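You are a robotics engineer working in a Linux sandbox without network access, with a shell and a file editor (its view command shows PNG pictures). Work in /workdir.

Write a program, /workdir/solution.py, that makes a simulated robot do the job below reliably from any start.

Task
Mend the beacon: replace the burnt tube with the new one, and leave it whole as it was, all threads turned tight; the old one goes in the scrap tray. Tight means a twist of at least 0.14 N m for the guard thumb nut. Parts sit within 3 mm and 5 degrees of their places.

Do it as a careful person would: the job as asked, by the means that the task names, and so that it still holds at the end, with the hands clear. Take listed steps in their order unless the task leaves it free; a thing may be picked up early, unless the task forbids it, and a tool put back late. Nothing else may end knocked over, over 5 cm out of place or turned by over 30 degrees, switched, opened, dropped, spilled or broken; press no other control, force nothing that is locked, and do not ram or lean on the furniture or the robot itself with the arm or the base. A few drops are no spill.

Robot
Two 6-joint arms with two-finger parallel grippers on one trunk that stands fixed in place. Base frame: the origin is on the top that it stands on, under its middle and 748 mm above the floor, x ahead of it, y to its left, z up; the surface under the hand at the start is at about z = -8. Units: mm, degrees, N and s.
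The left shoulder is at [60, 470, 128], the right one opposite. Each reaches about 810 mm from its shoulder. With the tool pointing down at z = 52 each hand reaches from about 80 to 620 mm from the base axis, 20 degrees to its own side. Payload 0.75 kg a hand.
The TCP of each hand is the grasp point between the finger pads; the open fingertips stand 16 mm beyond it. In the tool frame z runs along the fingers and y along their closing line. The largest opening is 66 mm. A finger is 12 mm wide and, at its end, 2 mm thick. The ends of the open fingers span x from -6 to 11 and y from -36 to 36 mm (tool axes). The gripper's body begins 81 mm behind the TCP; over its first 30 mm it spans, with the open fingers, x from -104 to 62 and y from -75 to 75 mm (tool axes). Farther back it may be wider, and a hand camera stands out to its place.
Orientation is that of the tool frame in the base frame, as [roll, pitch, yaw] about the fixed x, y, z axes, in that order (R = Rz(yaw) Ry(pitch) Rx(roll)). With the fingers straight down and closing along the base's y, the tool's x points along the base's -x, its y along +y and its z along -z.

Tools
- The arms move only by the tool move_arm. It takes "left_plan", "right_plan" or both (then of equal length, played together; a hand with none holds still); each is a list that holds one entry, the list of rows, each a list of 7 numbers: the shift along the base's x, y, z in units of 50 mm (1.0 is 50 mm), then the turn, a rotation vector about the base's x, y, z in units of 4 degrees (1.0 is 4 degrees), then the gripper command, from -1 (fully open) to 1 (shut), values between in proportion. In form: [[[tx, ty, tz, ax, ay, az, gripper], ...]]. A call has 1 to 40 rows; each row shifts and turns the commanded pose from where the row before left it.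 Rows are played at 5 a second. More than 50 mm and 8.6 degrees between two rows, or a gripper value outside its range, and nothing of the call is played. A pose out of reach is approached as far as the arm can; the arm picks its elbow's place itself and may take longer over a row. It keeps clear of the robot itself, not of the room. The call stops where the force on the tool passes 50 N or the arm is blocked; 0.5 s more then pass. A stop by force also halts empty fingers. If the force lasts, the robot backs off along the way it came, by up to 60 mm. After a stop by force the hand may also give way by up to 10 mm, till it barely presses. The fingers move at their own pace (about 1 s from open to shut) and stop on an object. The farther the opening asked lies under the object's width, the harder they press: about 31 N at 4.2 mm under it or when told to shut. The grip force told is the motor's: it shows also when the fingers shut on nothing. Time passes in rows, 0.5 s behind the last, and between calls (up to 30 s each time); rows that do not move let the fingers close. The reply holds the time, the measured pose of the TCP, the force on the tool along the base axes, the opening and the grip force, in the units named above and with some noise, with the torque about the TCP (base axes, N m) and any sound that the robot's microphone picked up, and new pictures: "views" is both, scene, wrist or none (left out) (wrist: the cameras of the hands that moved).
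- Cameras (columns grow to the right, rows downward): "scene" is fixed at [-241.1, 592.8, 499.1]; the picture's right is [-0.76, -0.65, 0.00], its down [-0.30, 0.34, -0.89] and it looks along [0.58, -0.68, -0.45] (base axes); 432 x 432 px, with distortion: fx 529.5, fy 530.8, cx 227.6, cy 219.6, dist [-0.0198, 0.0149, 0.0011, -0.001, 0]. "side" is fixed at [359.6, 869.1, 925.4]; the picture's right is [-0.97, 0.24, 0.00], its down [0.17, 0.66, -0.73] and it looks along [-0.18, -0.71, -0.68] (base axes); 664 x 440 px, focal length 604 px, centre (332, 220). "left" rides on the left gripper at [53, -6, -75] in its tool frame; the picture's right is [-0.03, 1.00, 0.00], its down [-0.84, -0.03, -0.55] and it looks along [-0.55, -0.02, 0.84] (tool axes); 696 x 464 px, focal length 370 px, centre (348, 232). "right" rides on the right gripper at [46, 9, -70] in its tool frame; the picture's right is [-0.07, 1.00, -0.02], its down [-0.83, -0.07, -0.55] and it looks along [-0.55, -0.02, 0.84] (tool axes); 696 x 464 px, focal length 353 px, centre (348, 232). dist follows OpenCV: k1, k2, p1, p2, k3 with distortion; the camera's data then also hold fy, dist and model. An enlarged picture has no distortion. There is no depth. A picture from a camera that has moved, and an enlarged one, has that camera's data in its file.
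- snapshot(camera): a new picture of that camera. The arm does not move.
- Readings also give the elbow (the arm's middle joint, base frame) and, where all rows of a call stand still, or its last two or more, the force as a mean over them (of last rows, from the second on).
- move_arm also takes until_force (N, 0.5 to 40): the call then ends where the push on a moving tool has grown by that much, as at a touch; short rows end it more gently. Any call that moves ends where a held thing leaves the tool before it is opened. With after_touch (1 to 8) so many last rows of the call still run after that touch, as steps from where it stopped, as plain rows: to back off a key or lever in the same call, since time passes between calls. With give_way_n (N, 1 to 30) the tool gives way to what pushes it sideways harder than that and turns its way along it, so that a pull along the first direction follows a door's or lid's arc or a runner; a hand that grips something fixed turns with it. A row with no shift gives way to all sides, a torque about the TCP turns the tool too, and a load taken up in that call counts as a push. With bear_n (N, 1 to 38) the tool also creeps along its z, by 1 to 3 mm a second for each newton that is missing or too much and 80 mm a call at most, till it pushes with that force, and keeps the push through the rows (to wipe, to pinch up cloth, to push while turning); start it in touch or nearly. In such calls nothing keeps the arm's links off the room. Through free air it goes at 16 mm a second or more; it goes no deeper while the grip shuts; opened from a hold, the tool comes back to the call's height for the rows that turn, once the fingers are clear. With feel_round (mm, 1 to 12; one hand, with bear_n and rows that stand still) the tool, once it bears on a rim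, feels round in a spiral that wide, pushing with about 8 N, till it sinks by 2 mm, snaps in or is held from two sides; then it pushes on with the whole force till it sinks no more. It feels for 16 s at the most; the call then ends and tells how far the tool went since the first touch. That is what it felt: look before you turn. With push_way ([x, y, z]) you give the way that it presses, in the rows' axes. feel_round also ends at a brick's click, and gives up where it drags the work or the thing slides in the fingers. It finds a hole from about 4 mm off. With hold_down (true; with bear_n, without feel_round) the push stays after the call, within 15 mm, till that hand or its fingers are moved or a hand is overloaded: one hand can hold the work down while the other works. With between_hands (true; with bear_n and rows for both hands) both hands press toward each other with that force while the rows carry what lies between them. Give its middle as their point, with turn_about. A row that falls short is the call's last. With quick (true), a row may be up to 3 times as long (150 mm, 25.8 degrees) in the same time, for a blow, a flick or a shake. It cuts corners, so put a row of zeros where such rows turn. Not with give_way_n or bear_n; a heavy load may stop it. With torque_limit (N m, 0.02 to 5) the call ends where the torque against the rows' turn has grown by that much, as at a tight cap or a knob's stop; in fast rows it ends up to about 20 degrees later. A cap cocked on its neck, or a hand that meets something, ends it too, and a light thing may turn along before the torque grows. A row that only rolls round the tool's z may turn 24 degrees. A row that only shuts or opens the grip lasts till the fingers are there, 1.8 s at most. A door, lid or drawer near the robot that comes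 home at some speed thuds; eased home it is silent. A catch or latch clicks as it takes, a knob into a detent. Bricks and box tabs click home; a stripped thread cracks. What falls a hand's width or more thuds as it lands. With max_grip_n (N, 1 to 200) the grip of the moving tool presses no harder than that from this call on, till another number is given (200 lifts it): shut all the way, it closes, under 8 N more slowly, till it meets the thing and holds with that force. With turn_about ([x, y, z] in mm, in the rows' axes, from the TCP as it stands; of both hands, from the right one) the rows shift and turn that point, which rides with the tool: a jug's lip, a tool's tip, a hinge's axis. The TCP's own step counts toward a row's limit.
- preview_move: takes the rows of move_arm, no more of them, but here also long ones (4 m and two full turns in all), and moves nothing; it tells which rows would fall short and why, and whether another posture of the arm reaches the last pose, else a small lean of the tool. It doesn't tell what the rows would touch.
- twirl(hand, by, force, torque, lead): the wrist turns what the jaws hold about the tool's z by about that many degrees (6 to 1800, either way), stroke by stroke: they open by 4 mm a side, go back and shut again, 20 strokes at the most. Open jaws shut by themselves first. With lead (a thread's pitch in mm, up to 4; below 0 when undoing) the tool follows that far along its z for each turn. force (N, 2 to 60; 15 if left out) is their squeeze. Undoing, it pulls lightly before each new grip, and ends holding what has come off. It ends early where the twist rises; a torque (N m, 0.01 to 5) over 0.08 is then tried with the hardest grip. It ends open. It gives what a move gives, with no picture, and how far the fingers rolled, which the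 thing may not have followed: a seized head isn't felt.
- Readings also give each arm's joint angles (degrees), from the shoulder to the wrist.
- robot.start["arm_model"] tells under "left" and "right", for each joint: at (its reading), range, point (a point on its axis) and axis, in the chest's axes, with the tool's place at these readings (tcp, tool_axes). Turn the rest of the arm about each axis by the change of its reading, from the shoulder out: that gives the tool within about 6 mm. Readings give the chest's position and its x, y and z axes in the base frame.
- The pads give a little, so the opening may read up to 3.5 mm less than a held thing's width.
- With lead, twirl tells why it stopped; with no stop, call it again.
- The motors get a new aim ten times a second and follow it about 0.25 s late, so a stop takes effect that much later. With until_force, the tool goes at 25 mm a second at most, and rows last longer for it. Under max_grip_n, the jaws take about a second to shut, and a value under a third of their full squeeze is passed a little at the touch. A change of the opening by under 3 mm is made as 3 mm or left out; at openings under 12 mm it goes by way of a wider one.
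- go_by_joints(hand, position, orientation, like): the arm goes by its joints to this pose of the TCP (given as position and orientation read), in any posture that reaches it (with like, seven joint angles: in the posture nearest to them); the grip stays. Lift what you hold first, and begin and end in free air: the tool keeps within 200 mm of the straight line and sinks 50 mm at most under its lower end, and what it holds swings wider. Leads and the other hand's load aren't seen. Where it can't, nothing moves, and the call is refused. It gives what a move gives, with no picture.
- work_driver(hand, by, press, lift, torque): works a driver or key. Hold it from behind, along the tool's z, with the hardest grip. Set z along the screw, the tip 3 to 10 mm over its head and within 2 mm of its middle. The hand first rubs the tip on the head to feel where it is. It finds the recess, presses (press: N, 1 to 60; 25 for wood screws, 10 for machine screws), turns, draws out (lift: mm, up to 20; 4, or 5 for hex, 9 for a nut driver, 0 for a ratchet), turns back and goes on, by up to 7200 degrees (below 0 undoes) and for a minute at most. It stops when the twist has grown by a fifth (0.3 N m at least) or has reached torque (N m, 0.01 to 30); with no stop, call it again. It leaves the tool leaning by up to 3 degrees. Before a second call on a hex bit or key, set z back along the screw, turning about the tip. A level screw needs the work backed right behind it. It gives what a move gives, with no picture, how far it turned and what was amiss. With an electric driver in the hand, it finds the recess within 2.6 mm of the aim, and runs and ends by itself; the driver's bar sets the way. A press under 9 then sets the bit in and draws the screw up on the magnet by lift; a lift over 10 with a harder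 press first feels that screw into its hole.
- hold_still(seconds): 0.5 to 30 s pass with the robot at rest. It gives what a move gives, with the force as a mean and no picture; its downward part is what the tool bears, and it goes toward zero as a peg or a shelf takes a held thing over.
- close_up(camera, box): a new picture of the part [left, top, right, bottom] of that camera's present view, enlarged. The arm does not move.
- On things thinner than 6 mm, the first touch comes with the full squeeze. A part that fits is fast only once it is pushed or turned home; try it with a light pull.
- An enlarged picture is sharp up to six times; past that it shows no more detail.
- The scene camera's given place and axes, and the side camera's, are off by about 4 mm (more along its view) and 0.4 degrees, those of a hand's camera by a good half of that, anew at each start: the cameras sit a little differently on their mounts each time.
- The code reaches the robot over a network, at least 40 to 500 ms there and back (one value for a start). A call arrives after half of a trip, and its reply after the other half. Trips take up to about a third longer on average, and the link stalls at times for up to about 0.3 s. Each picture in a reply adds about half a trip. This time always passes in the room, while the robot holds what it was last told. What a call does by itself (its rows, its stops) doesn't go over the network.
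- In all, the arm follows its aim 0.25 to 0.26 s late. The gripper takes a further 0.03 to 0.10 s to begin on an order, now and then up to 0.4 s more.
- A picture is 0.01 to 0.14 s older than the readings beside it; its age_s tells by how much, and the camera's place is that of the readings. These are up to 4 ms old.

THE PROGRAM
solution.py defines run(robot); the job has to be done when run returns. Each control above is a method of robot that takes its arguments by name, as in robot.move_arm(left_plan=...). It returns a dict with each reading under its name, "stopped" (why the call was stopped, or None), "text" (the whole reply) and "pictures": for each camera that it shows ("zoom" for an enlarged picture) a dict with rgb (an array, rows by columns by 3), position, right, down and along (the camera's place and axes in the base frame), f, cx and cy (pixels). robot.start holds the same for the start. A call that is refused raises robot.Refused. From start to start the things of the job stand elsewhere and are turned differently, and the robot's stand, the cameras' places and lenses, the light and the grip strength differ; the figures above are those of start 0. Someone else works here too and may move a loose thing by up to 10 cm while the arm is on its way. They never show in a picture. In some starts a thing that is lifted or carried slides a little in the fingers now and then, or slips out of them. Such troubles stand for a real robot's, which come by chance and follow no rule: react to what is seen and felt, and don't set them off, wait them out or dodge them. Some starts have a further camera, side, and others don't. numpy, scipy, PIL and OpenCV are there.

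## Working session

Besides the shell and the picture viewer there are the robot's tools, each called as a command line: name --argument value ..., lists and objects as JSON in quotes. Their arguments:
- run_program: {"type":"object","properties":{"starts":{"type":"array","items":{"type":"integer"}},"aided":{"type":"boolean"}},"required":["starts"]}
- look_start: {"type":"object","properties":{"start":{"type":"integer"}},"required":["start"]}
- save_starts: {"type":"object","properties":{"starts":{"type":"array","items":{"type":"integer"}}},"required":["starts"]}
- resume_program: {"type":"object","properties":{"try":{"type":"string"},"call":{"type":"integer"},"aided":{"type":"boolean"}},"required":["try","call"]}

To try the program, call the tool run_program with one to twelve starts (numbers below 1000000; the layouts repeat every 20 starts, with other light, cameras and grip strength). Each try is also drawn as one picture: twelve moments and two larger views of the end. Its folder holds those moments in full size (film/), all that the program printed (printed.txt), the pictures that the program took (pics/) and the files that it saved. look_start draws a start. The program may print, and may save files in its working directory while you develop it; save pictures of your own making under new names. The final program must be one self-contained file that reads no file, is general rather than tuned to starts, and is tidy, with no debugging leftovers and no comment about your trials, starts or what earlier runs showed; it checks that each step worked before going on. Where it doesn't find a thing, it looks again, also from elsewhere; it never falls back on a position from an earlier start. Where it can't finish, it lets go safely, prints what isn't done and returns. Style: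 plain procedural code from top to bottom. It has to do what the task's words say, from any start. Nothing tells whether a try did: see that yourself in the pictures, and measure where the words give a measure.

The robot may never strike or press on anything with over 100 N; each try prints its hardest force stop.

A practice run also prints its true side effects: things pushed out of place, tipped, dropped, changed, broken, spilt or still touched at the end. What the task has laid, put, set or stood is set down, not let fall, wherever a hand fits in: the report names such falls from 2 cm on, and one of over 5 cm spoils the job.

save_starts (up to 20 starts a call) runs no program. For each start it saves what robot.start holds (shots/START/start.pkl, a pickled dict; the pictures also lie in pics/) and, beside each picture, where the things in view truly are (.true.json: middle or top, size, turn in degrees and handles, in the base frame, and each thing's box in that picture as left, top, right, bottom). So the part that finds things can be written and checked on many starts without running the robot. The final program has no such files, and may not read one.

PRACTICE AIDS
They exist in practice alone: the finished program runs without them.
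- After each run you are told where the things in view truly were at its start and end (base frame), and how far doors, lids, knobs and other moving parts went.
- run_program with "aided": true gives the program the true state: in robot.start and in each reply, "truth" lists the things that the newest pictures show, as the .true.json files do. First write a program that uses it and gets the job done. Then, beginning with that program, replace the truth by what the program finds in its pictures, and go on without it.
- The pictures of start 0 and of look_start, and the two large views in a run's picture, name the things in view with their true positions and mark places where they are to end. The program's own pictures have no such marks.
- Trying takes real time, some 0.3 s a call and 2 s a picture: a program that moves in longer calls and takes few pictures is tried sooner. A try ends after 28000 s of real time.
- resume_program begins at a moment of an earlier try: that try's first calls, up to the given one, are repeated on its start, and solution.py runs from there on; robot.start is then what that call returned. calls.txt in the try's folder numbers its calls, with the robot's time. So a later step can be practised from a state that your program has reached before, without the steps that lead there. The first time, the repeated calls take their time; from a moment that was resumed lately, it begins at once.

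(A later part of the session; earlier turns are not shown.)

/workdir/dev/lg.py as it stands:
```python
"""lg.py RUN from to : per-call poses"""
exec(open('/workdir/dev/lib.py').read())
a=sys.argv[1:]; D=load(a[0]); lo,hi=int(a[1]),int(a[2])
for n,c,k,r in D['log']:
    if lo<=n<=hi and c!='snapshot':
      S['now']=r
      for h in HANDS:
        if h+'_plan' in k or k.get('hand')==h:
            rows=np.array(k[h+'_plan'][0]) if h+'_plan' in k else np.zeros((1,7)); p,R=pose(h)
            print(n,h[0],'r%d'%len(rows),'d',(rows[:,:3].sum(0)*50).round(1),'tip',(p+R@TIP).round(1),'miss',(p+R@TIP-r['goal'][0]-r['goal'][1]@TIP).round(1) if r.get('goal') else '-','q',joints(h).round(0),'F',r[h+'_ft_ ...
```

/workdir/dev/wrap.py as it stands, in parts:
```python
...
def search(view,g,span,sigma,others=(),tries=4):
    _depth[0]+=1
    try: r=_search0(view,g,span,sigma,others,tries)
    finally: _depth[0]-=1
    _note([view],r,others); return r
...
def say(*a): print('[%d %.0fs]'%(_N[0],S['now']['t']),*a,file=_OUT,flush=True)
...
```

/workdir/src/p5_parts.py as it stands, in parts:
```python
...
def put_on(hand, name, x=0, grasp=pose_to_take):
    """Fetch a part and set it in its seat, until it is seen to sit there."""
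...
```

View /workdir/dev/t.png

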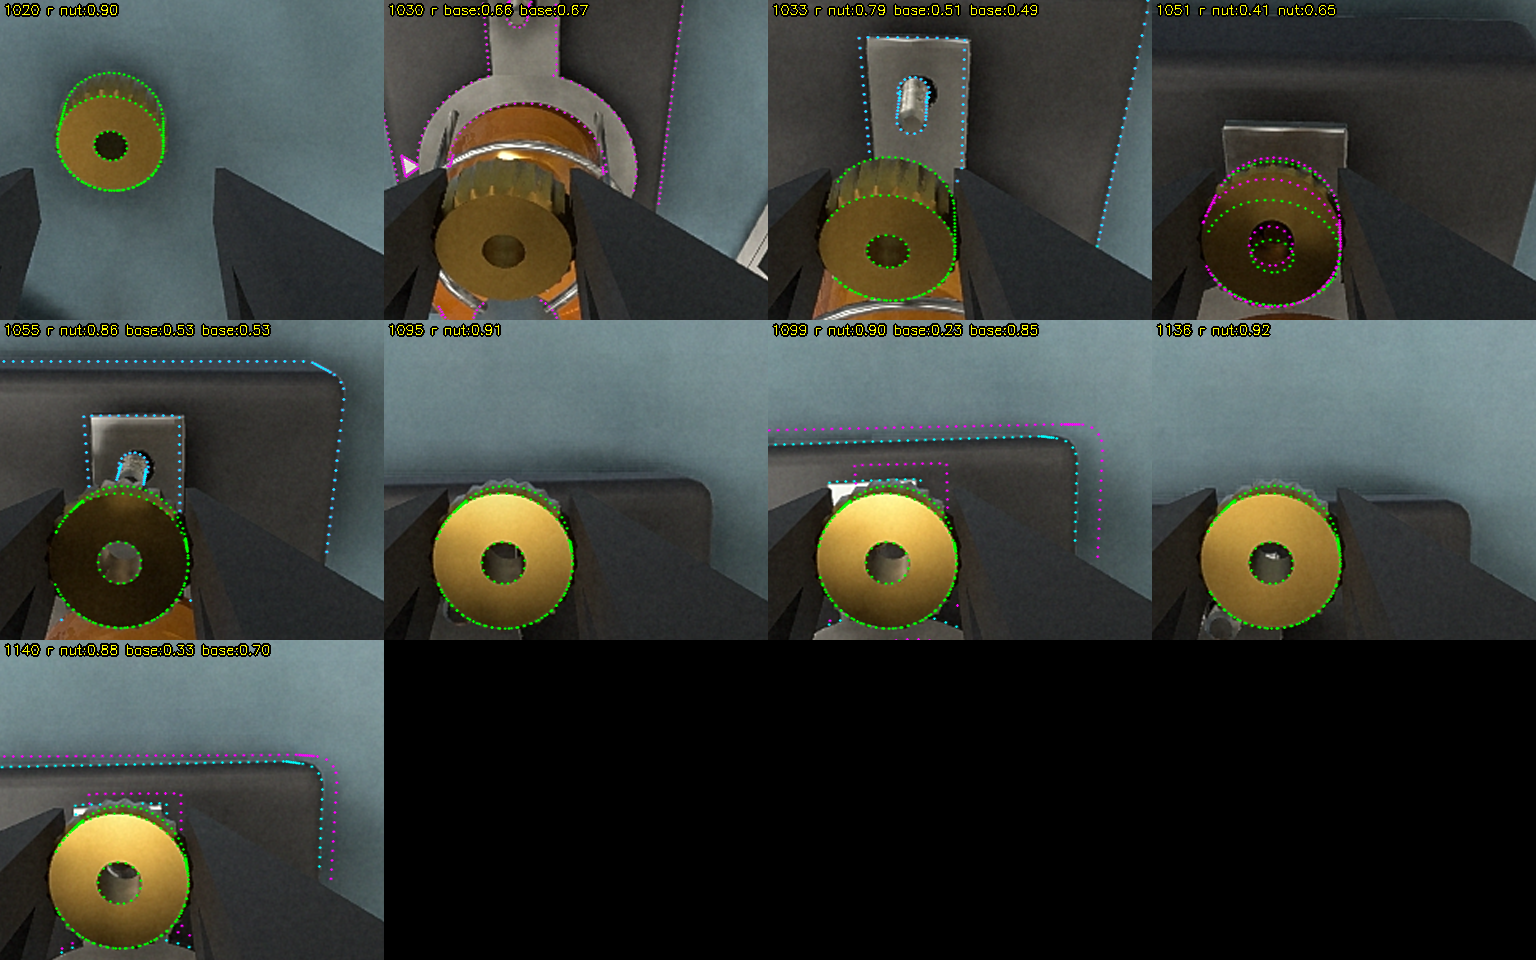

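```bash
cd /workdir && python - <<'E'
import re,glob,collections
st=collections.defaultdict(list)
for f in sorted(glob.glob('runs/03[6]*/say.txt')+glob.glob('runs/04[456]*/say.txt')):
    cur=None
    for l in open(f):
        m=re.search(r'MARK put_on\(\w+ ([a-z ]+)',l)
        if m: cur=m[1].strip().split()[-1]; seq=''
        m=re.search(r'  sink\(.*-> (\w)',l)
        if m: seq+=m[1]
        if '  put_on(' in l: st[cur].append(seq)
for k,v in st.items(): print(k,collections.Counter(v).most_common())
E
cat dev/tw.py | head -20; python dev/lg.py 046_start66 905 940 | sed -E 's/ d \[[^]]*\]//; s/ miss \[[^]]*\]//; s/ +/ /g' | cut -c1-150
```

```text
tube [('T', 34), ('FFFT', 1), ('FT', 1)]
ring [('TT', 35)]
lens [('TT', 34)]
dome [('TT', 31), ('FTT', 3)]
guard [('TT', 32), ('FTT', 1)]
nut [('T', 61), ('FT', 1), ('', 1), ('FFFFFFFFFFFFT', 1)]
"""tw.py RUNPREFIX: twist about the tool axis at the end of each finishing stroke"""
exec(open('/workdir/dev/lib.py').read())
for r in sorted(glob.glob('/workdir/runs/%s_*'%sys.argv[1])):
    D=load(r.split('/')[-1]); out=[];last=0
    adv=[x.split('/')[0] for l in open(r+'/printed.txt') if l.startswith('T ') for x in l.split() if '/' in x]
    for i,(n,c,k,now) in enumerate(D['log']):
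        if k.get('torque_limit')==0.6:
            h=[h for h in HANDS if h+'_plan' in k][0]
            if len(k[h+'_plan'][0])==16: continue
            R=Rotation.from_euler('xyz',now[h+'_orientation'],degrees=True).as_matrix()
            if n-last>20: out.append('\n   |')
            last=n
            pre=D['log'][i-1][3]
            out.append('%s/%.2f(w%.1f>%.1f)'%(adv.pop(0) if adv else '?',-np.array(now[h+'_ft_torque'])@R[:,2],pre[h+'_width'],now[h+'_width']))
    print(r.split('start')[1],' '.join(out))
905 r r2 tip [188.7 47.7 44.2] miss - q [ 76. 48. 55. 1. 73. -35.] F [-0.7, -0.9, -0.6] T 0.03 w 29.3 0.1 
906 r r36 tip [188.9 49.7 45.9] miss - q [ 76. 48. 55. 2. 73. -35.] F [1.0, 4.6, 0.3] T -0.06 w 29.3 0.0 
908 r r1 tip [188.1 46.7 47.5] q [ 76. 48. 56. 2. 73. -36.] F [2.4, 9.9, 0.7] T -0.08 w 29.3 0.2 
909 r r1 tip [187.8 46.6 47.3] miss - q [ 76. 48. 56. 2. 73. -36.] F [-0.5, 0.0, -0.4] T -0.05 w 29.3 0.1 
910 r r36 tip [188.8 46.6 48. ] miss - q [ 76. 48. 56. 2. 73. -35.] F [0.8, -0.5, -1.0] T -0.09 w 30.1 0.0 
912 r r1 tip [187.9 44.7 45.2] q [ 75. 47. 57. 2. 72. -35.] F [1.6, 9.5, -1.5] T -0.07 w 30.1 0.1 
913 r r1 tip [187.2 44.1 44.5] miss - q [ 75. 47. 57. 2. 72. -35.] F [-0.5, -0.5, -0.8] T -0.04 w 30.1 0.1 
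914 r r36 tip [189.4 44.1 45.2] miss - q [ 75. 47. 57. 2. 72. -35.] F [0.9, 3.6, 0.2] T -0.09 w 29.4 0.0 
916 r r1 tip [188.7 40.2 45. ] q [ 75. 46. 59. 2. 72. -36.] F [0.2, 8.7, -0.3] T -0.06 w 29.4 0.0 
917 r r1 tip [188.1 39.4 45. ] miss - q [ 75. 46. 59. 2. 72. -36.] F [0.6, -1.1, -1.1] T -0.04 w 29.4 0.1 
918 r r36 tip [188.8 39.4 45.7] miss - q [ 75. 46. 58. 1. 72. -35.] F [0.7, 0.2, -0.4] T -0.07 w 29.8 0.0 
920 r r1 tip [188.4 49.5 44.8] q [ 76. 48. 55. 2. 73. -35.] F [-2.0, -8.7, -0.9] T -0.06 w 29.8 0.1 
921 r r1 tip [188.7 51.3 44.9] q [ 76. 49. 54. 2. 74. -35.] F [-1.7, -8.6, 0.7] T 0.08 w 29.5 0.1 
922 r r2 tip [188.9 51.5 44.9] miss - q [ 76. 49. 54. 2. 73. -35.] F [-0.3, -0.3, -0.2] T -0.03 w 29.6 0.1 
924 r r1 tip [188.9 51.5 44.9] miss - q [ 76. 49. 54. 2. 73. -35.] F [-1.3, -4.5, -2.2] T -0.05 w 29.6 0.0 
925 r r2 tip [188.9 51.7 45. ] miss - q [ 76. 49. 54. 2. 73. -35.] F [-0.8, -3.7, 0.3] T 0.1 w 19.8 32.9 
926 r r5 tip [188.9 51.8 44.9] miss - q [ 76. 49. 54. 2. 73. -35.] F [-1.0, -2.1, 15.3] T 0.19 w 19.8 33.0 
927 r r16 tip [186.1 50.4 42.6] miss - q [76. 49. 54. 1. 74. 4.] F [-1.2, -3.0, 14.7] T 0.43 w 18.4 33.5 
928 r r4 tip [186.3 50.4 43.1] miss - q [76. 49. 54. 1. 74. 5.] F [-0.8, -2.8, -0.1] T 0.03 w 18.4 32.5 
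929 r r2 tip [187.1 51.3 43.2] miss - q [76. 49. 54. 1. 73. 5.] F [-0.2, -2.8, -2.4] T 0.02 w 29.4 0.1 
931 r r6 tip [194.7 54.9 45.8] q [ 75. 50. 53. 2. 74. -35.] F [-2.1, -9.7, -0.4] T -0.13 w 29.4 0.1 
932 r r1 tip [191.6 55.5 45.9] q [ 75. 49. 53. 2. 74. -35.] F [2.9, 10.6, -1.2] T -0.13 w 29.4 0.0 
933 r r1 tip [188.8 55.8 46.9] q [ 76. 49. 53. 2. 74. -35.] F [2.7, 10.5, -1.1] T -0.03 w 29.4 0.2 
934 r r1 tip [188. 54.4 46.5] miss - q [ 76. 49. 54. 2. 74. -36.] F [0.1, 2.1, 0.0] T 0.03 w 29.4 0.0 
935 r r2 tip [187.8 54.1 46.6] miss - q [ 76. 49. 54. 2. 74. -35.] F [-0.5, -5.5, 0.1] T 0.03 w 16.3 33.5 
936 r r5 tip [187.7 54. 46.5] miss - q [ 76. 49. 54. 2. 74. -35.] F [-0.2, -1.2, 14.7] T -0.06 w 16.2 33.1 
937 r r8 tip [185.5 47.8 38.9] miss - q [ 76. 49. 54. 1. 74. -16.] F [-0.5, -4.7, -0.7] T -0.03 w 0.0 23.2 stopped in row 8 (right hand): the held thi
938 r r2 tip [185.6 46. 38.8] miss - q [ 76. 49. 54. 1. 75. -16.] F [-0.7, -5.2, -0.8] T 0.03 w 30.0 0.1 
940 r r1 tip [185.7 46.8 38.6] miss - q [ 76. 49. 54. 1. 74. -16.] F [0.1, 1.9, 0.7] T -0.03 w 30.0 0.0 
```

```bash
cd /workdir; ls src; wc src/*; cat src/p1* src/p2*
```

```text
p1_arm.py
p2_shapes.py
p3_vision.py
p4_table.py
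p5_parts.py
p6_nuts.py
p7_tube.py
p8_run.py
  323  1720 11987 src/p1_arm.py
  139   851  6393 src/p2_shapes.py
  222  1228  9597 src/p3_vision.py
  246  1487 11487 src/p4_table.py
  674  4151 30526 src/p5_parts.py
  210  1155  8348 src/p6_nuts.py
  230  1268 10003 src/p7_tube.py
   70   294  2529 src/p8_run.py
 2114 12154 90870 total
"""Mend the beacon: take it apart, change the tube and put it together again.

Lengths are in mm, angles in degrees. A pose is a point p and a rotation R.
Things are measured by fitting their outlines to the hand cameras' pictures.
"""
import cv2
import numpy as np
from scipy import ndimage
from scipy.spatial import ConvexHull
from scipy.spatial.transform import Rotation

S = {}  # what is known: readings, calibration, where the things are
HANDS = ("left", "right")
UP = np.array([0.0, 0.0, 1.0])


class Slipped(Exception):
    """A part is not between the fingers any more."""


# ---------------------------------------------------------------- geometry

def norm(v):
    return np.linalg.norm(v, axis=-1)


def unit(v):
    return v / np.maximum(1e-9, norm(v))[..., None]


def turn(vector):
    return cv2.Rodrigues(np.radians(np.array(vector, float)))[0]


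def turn_vector(R):
    return Rotation.from_matrix(R).as_rotvec(degrees=True)


def yawed(angle):
    return turn(UP * angle)


def heading(v):
    return np.degrees(np.arctan2(v[1], v[0]))


def tilt(R):
    return np.degrees(np.arccos(np.clip(R[2, 2], -1, 1)))


def wrap(angle):
    return (angle + 180) % 360 - 180


def leaning(angle, towards):
    """The turn that tips an upright thing's top towards a heading."""
    return turn(yawed(towards)[:, 1] * angle)


def down(yaw, lean=0):
    """Fingers down, the camera towards yaw, the hand leaning to the camera's side."""
    return yawed(yaw) @ turn([0, lean, 0]) @ np.diag([1.0, -1.0, -1.0])


# -------------------------------------------------------------------- arms

SHOULDER = {"left": np.array([60.0, 470, 128]), "right": np.array([60.0, -470, 128])}
UPPER_ARM, FOREARM, WRIST_TO_TCP = 305.9, 300.0, 199.75
JOINT_LOW = {"left": [-150, -20, 26, -130, 20, -167],
             "right": [-150, -3, 26, -130, 20, -167]}  # a wall stands behind the right arm
JOINT_HIGH = [150, 77, 158, 130, 120, 167]
PLAY = np.outer([-1, 1], [0.25, 0.55, 0.38, 0.12, 0.12, 0.25])  # leads that overcome friction
SAG = np.array([0, 2.2, 1.7, 1.7, 1.7, 0]) / 1000  # degrees per mm of lever
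STIFFNESS = np.array([1.4, 3.9, 3.8, 0.87, 1.5, 0.45])  # N m per degree
MOST_PUSH = 4.9  # a motor that aims farther beyond its joint counts as blocked
DROOP = np.array([0, 0, 0, 0.55, 0.2, 0])
TIP = np.array([3.3, 0, 16])  # midway between the fingertips, tool frame


def chain(hand, q):
    """The tool's pose at the joint angles q, with each joint's axis and pivot."""
    waist = yawed(q[0])
    upper = waist @ turn([0, q[1], 0])
    fore = upper @ turn([0, q[2], 0])
    rolled = fore @ yawed(q[3])
    R = rolled @ turn([0, q[4], 0]) @ yawed(q[5])
    elbow = SHOULDER[hand] + upper[:, 2] * UPPER_ARM
    wrist = elbow + fore[:, 2] * FOREARM
    axes = np.array([UP, waist[:, 1], waist[:, 1], fore[:, 2], rolled[:, 1], R[:, 2]])
    pivots = np.array([SHOULDER[hand], SHOULDER[hand], elbow, wrist, wrist, wrist])
    return wrist + R[:, 2] * WRIST_TO_TCP, R, axes, pivots


def solve(hand, p, R):
    """The joint angles that give a pose."""
    w = p - R[:, 2] * WRIST_TO_TCP - SHOULDER[hand]
    cosine = (w @ w - UPPER_ARM ** 2 - FOREARM ** 2) / (2 * UPPER_ARM * FOREARM)
    bend = np.arccos(np.clip(cosine, -1, 1))
    lift = heading([w[2], norm(w[:2])]) - heading(
        [UPPER_ARM + FOREARM * np.cos(bend), FOREARM * np.sin(bend)])
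    M = (yawed(heading(w)) @ turn([0, lift + np.degrees(bend), 0])).T @ R
    return np.array([heading(w), lift, np.degrees(bend), heading(M[:, 2]), tilt(M),
                     heading([-M[2, 0], M[2, 1]])])


def read_pose(hand):
    R = Rotation.from_euler("xyz", S["now"][hand + "_orientation"], degrees=True)
    return np.array(S["now"][hand + "_position"], float), R.as_matrix()


def droop(hand, q):
    """How far the hand's weight bends the wrist beyond what its motors read."""
    _, R, axes, _ = chain(hand, q)
    return DROOP * (axes[:, 1] * R[0, 2] - axes[:, 0] * R[1, 2])


def sag(hand, q):
    """How far the motors have to aim beyond q to bear the arm's weight."""
    p, _, axes, pivots = chain(hand, q)
    return SAG * np.cross(axes, p - pivots)[:, 2]


def corrected(hand, read, errors):
    """The true pose for a read one.

    errors: six joint offsets, the arm's shift, the camera's shift and its turn.
    """
    q = solve(hand, *read)
    p, R = chain(hand, q + errors[:6] + droop(hand, q))[:2]
    return p + errors[6:9], R


def pose(hand):
    return corrected(hand, read_pose(hand), S["errors"][hand])


def joints(hand):
    return solve(hand, *read_pose(hand))


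def joints_for(hand, p, R):
    errors = S["errors"][hand]
    q = solve(hand, p - errors[6:9], R) - errors[:6]
    return q - droop(hand, q)


def overreach(hand, p, R):
    """The vector by which a pose is too far from the shoulder."""
    wrist = p - R[:, 2] * WRIST_TO_TCP - SHOULDER[hand]
    return unit(wrist) * max(0, norm(wrist) - 597)


def strain(hand, p, R):
    """How far a pose lies outside the arm's easy reach; 0 inside it."""
    q = joints_for(hand, p, R)
    arm = np.linspace(SHOULDER[hand], p - R[:, 2] * WRIST_TO_TCP, 25)
    by_mast = max(0, 78 - norm(arm[:, :2] - [-10, 0]).min())
    return abs(q - np.clip(q, JOINT_LOW[hand], JOINT_HIGH)).sum() + norm(overreach(hand, p, R)) + by_mast


def opening(hand):
    return S["now"][hand + "_width"]


def call(control, **arguments):
    reply = getattr(S["robot"], control)(**arguments)
    S["now"] = {**S["now"], **reply}
    S["heard"] += str(reply.get("heard", ""))
    return reply


def row(hand, shift=(0, 0, 0), rotation=(0, 0, 0), width=None):
    width = S["width"][hand] if width is None else width
    return np.r_[np.divide(shift, 50), np.divide(rotation, 4), np.clip(1 - width / 33, -1, 1)].tolist()


def lead_of(hand):
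    """How far each motor aims beyond what bears the arm's weight."""
    q = joints(hand)
    return wrap(solve(hand, *S["aim"][hand]) - q - sag(hand, q))


def aim_with(hand, lead):
    q = joints(hand)
    return chain(hand, q + sag(hand, q) + lead)[:2]


def mend_aim(hand, lead):
    """With nothing in the way a motor leads by no more than its friction; the rest is an error of tracking."""
    bounds = S["play"][hand]
    drift = bounds.mean(0) - np.clip(bounds.mean(0), -0.25, 0.25)
    S["aim"][hand], S["play"][hand] = aim_with(hand, np.clip(lead, *bounds) - drift), bounds - drift


def play(hand, rows, **options):
    """Play rows and keep track of the motors' aim; tell why the rows were stopped, if they were."""
    for i in range(0, len(rows), 40):
        reply = call("move_arm", **{hand + "_plan": [rows[i:i + 40]]}, **options)
        p, R = S["aim"][hand]
        for played in np.array(rows[i:i + 40]):
            p, R = p + 50 * played[:3], turn(4 * played[3:6]) @ R
        stopped = reply["stopped"] or "out of reach" * ("out of reach" in reply["text"])
        S["aim"][hand] = p, R
        for arm in HANDS if reply["stopped"] else [hand] * bool(stopped):  # its motors now aim at where it is
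            mend_aim(arm, S["play"][arm].mean(0))
        watch_hold(hand)
        if stopped:
            return stopped
    return ""


def collided(stopped):
    return bool(stopped) and "left the tool" not in stopped and "out of reach" not in stopped


def grip(hand, width, force=200):
    S["width"][hand] = min(width, 66)
    play(hand, [row(hand)] * 2, max_grip_n=force)


def plan_rows(hand, goal, step, push=0):
    """Rows that lead straight to the joint angles goal, and the lead against friction at their end.

    push: how much farther the motors are to aim in order to bear on something.
    """
    start, bounds = joints(hand), S["play"][hand]
    first, last = chain(hand, start)[0], chain(hand, goal)[0]
    excess = lead_of(hand)
    pushed = excess - np.clip(excess, *bounds)
    span = max(norm(last - first), norm(chain(hand, goal + push)[0] - chain(hand, start + pushed)[0]))
    count = int(span / step) + 1
    while True:
        rows, (p, R), q, lead = [], S["aim"][hand], start, excess - pushed
        for share in np.arange(1, count + 1) / count:
            next_q = solve(hand, first + (last - first) * share, chain(hand, start + (goal - start) * share)[1])
            q, lead = next_q, np.clip(lead + 12 * (wrap(next_q - q) + push), *bounds)
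            aim = chain(hand, q + sag(hand, q) + lead + pushed + (push - pushed) * share)
            rows.append(row(hand, aim[0] - p, turn_vector(aim[1] @ R.T)))
            p, R = aim[:2]
        sizes = np.maximum(norm(np.array(rows)[:, :3]) / 0.98, norm(np.array(rows)[:, 3:6]) / 2.1)
        if sizes.max() < 1 or count > 200:
            return rows + [row(hand)] * int(sizes[-1] > 0.3), lead
        count = max(count + 1, int(count * np.median(sizes)))


def move(hand, p, R, step=30):
    """One straight move; how it falls short teaches the friction in each joint."""
    goal = joints_for(hand, p - overreach(hand, p, R), R)
    rows, lead = plan_rows(hand, goal, step)
    stopped = play(hand, rows)
    if not stopped:
        used = S["play"][hand] == lead
        learnt = S["play"][hand] + (used + 0.4 * used[::-1]) * wrap(goal - joints(hand))
        low, high = np.clip(learnt, PLAY - PLAY[1] - 0.5, PLAY + PLAY[1] + 0.5)
        S["play"][hand] = np.array([np.minimum(low, high - 0.05), np.maximum(high, low + 0.05)])
    return stopped


def working_point(hand):
    """The point of the tool frame that has to be exact: the fingertips or the foot of their load."""
    return S["held"][hand]["p"] if hand in S["held"] else TIP


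def miss(hand, p, R):
    at, now_R = pose(hand)
    return at - p + (now_R - R) @ working_point(hand)


def by_wrist(hand, p, R, most=2, way=UP):
    """The pose, tipped a little so that the wrist alone makes up for a small sideways miss."""
    (at, now_R), point, wrist = pose(hand), working_point(hand), -UP * WRIST_TO_TCP
    aside = at - p + (now_R - R) @ wrist
    aside -= way * (aside @ way)
    lever = R @ (wrist - point)
    tipped = turn(np.degrees(np.cross(lever, aside * (norm(aside) < most))) / (lever @ lever)) @ R
    return p + (R - tipped) @ point, tipped


def settle(hand, p, R, within=0.6, tries=6):
    """Move until the hand rests sideways within a tolerance of a pose."""
    for _ in range(tries):
        off = miss(hand, p, R)
        level = abs(off[2]) < max(1.5, 2.5 * within)
        if level and norm(off[:2]) < within and norm(turn_vector(R @ pose(hand)[1].T)) < 1.2:
            return
        move(hand, *by_wrist(hand, p + UP * off[2] * level, R))


def lower(hand, p, R, step=5, way=-UP):
    """Creep along a line to p. Tell how far short the hand stayed on meeting something."""
    short, stalls, free = -miss(hand, p, R) @ way, 0, S["play"][hand]
    while short > 0.6 and stalls < 2:
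        stride = min(step, short)
        stopped = move(hand, *by_wrist(hand, p - way * (short - stride), R, 5, way))
        left = -miss(hand, p, R) @ way
        stalls = 2 if collided(stopped) else stalls + 1 if short - left < 0.25 * stride else 0
        if short - left > 0.8 * stride:
            free = S["play"][hand]
        short = left
    S["play"][hand] = free
    return short


def press(hand, p, R, force, step=6):
    """Keep a pose against something while the fingertips bear on it with a force."""
    goal = joints_for(hand, p, R)
    at, now_R, axes, pivots = chain(hand, goal)
    push = np.cross(axes, at + now_R @ TIP - pivots) @ force / 1000 / STIFFNESS
    push /= max(1, abs(push).max() / MOST_PUSH)
    return play(hand, plan_rows(hand, goal, step, push)[0] + [row(hand)])


def ease(hand):
    """Take back the push that the motors have built up."""
    (p, R), (slack_p, slack_R) = S["aim"][hand], aim_with(hand, S["play"][hand].mean(0))
    shift, rotation = slack_p - p, turn_vector(slack_R @ R.T)
    count = int(norm(shift) / 10 + norm(rotation) / 5) + 1
    play(hand, [row(hand, shift / count, rotation / count)] * count)


def rise(hand, by, step=30):
    p, R = pose(hand)
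    move(hand, p + UP * by, R, step)

# ------------------------------------------------------------------ shapes
# A shape is a list of convex solids and a list of creases. An edge is a row:
# point, direction, shade (1: lighter inside, -1: darker inside, 0: either).

def outline(corners, step=1.5, shade=0):
    corners = np.array(corners, float)
    sides = np.roll(corners, -1, axis=0) - corners
    run = np.r_[0, np.cumsum(norm(sides))]
    at = np.arange(step / 2, run[-1], step)
    i = np.searchsorted(run, at) - 1
    along = unit(sides[i])
    return np.c_[corners[i] + along * (at - run[i])[:, None], along, np.full(len(at), shade)]


def hoop(r, z, x=0, count=36):
    a = np.linspace(0, 2 * np.pi, count, endpoint=False)
    return np.c_[x + r * np.cos(a), r * np.sin(a), np.full(count, z)]


def circle(r, z, x=0, shade=0):
    return outline(hoop(r, z, x, 90), np.clip(r / 10, 1.2, 3), shade)


def solid(points, shade=0, step=1.5, seen=True, opaque=True):
    points = np.array(points, float)
    planes = np.unique(ConvexHull(points).equations.round(3), axis=0)
    return dict(points=points, planes=planes, shade=shade, step=step, seen=seen, opaque=opaque)


def lathe(profile, x=0, **looks):
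    return solid(np.vstack([hoop(r, z, x) for r, z in profile]), **looks)


def box(xs, ys, zs):
    return np.array([[x, y, z] for x in xs for y in ys for z in zs], float)


def slab(x, y, r, profile):
    """A block with round corners, given by how far its side steps in at each height."""
    corners = box((r - x, x - r), (r - y, y - r), (0,))
    return solid([c + point for c in corners for inset, z in profile
                  for point in hoop(r - inset, z, count=16) if (point * c > -1).all()], step=2.5)


COVERS = ("ring", "lens", "dome", "guard")  # from the tube outwards
STUDS = (60, -60)
GUARD_RIM = circle(38.95, 2.4)
GUARD_TABS = outline([[71.7, 10.7, 2.4], [-71.7, 10.7, 2.4], [-71.7, -10.7, 2.4], [71.7, -10.7, 2.4]], 2)
ARROW = outline([[0, -39.6, 0], [-4.6, -45.9, 0], [4.6, -45.9, 0]], 1, 1)
SHAPES = {
    "base": ([slab(79.7, 50.6, 5.8, [(4.75, 0), (1.4, -1.4), (0, -4.75), (0.1, -26.2), (1, -28.3)])]
             + [lathe([(2.9, 4.9), (2.9, 20.4), (1.9, 21.7)], x, shade=1) for x in STUDS]
             + [lathe([(7.7, 0), (7.7, 4.9)], x, shade=-1) for x in STUDS],
             [circle(34.4, 3.85, shade=-1), ARROW]),
    "tube": ([lathe([(19.85, 0), (19.85, 3.1)]),
              lathe([(11.85, 3.1), (11.85, 18.2), (11.05, 19)]),
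              lathe([(5, 19), (9.5, 26), (9.5, 47), (3, 50)], seen=False)],
             [circle(11.45, 18.6)]),
    "ring": ([lathe([(19.6, 0), (20.15, 11.35), (12.25, 15)])], [circle(20.15, 11.35), circle(12.25, 15)]),
    "lens": ([lathe([(22.7, 0), (23.15, 5), (23.15, 56.5), (20.6, 60.15)])], []),
    "dome": ([lathe([(32.9, 4.6), (32.9, 4.7)]),
              lathe([(27.15, 4.7), (27.15, 62.6), (23.2, 70), (8, 74.5)])], []),
    "guard": ([lathe([(11.35, 76.4), (11.35, 91.4), (10.35, 92.4)]),
               lathe([(35, 3), (35, 70), (20, 80)], seen=False, opaque=False),
               lathe([(38.95, 0), (38.95, 2.4)], seen=False),
               solid(box((-71.7, 71.7), (-10.7, 10.7), (0, 2.4)), seen=False)],
              [GUARD_RIM[abs(GUARD_RIM[:, 1]) > 9.3], GUARD_TABS[abs(GUARD_TABS[:, 0]) > 38],
               circle(28.3, 2.4), circle(10.95, 92)] + [circle(3.4, 2.4, x) for x in STUDS]),
    "nut": ([lathe([(10.35, 2.5), (10.35, 13.3)], step=1)], [circle(10.35, 13.3), circle(3.2, 13.3)]),
    "tray": ([solid(box((-75, 75), (-59, 59), (0, 39)))], []),
}
FROM_THE_SIDE = {  # what shows of a part that lies
    "guard": ([*SHAPES["guard"][0][:2], lathe([(38.95, 0), (38.95, 2.4)], step=2.5, opaque=False)]
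              + [solid(box((39 * x, 71.7 * x), (-10.7, 10.7), (0, 2.4)), step=2.5, opaque=False) for x in (1, -1)]
              + [solid(np.vstack([hoop(1.2, z, count=12) + bar for z in (2.4, 62)]), step=3, opaque=False)
                 for bar in box((-24, 24), (-24, 24), (0,))], []),
    "nut": (SHAPES["nut"][0] + [lathe([(7, 0), (7, 3.5)], step=1)], []),
}
BLOCK = SHAPES["base"][0][0]
BASE_HEIGHT = 34
SEAT = {"tube": 0, "ring": 3.1, "lens": 0, "dome": 0, "guard": 5, "nut": 7.2}  # over the base's top
NOTHING = dict(p=np.zeros(3), R=np.eye(3), size=1, shape=([], []))
HAND_POINTS = np.vstack([  # the rail, the two camera brackets and the wrist
    box((-19, 0, 19), np.linspace(-76, 76, 11), (-75,)),
    box((42, 62), (-15, 0, 15), (-72, -95)),
    box((-104, -80, -55), (-25, 0, 25), (-100, -125, -150)),
    box((-32, 32), (-38, 0, 38), (-120, -160, -200, -235))])
CAMERA = np.array([50, 0, -73])  # about where a hand's camera is, tool frame


def finger_sections(width):
    """The corners of one finger at its tip, its middle and its root."""
    sections = (box((-1.7, 8.35), (0, 1.66), (16,)), box((-17.5, 17.7), (4.2, 21.3), (-30,)),
                box((-29, 29), (5, 28), (-40, -60)))
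    return [corners + [0, width / 2 + 0.25, 0] for corners in sections]


def fingers(p, R, width):
    tip, middle, root = finger_sections(width)
    solids = [solid(np.vstack([middle, end]) * [1, side, 1], shade=-1, seen=end is tip)
              for side in (1, -1) for end in (tip, root)]
    return dict(p=p, R=R, size=1, shape=(solids, []))


def thing(kind, p, R):
    shape = tilt(R) > 60 and FROM_THE_SIDE.get(kind) or SHAPES[kind]
    return dict(kind=kind, p=np.array(p, float), R=R, size=S["size"], shape=shape)


def to_world(t, points):
    return t["p"] + np.asarray(points) @ t["R"].T * t["size"]


def to_local(t, points):
    return (points - t["p"]) @ t["R"] / t["size"]


def along_with(t, other, p, R):
    """The pose that is to another thing as (p, R) is to t."""
    return to_world(other, to_local(t, p)), other["R"] @ t["R"].T @ R


def seated(kind, x=0):
    """A part in its place on the base."""
    return thing(kind, to_world(S["base"], [x, 0, SEAT[kind]]), S["base"]["R"])


def assembly(parts):
    """The shape of the base with parts, given as (kind, x), in their places."""
    solids, creases = map(list, SHAPES["base"])
    for kind, x in parts:
        at = np.array([x, 0, SEAT[kind]])
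        for s in SHAPES[kind][0]:
            planes = np.c_[s["planes"][:, :3], s["planes"] @ np.r_[-at, 1]]
            solids.append(dict(s, points=s["points"] + at, planes=planes))
        creases += [crease + np.r_[at, 0, 0, 0, 0] for crease in SHAPES[kind][1]]
    return solids, creases
```

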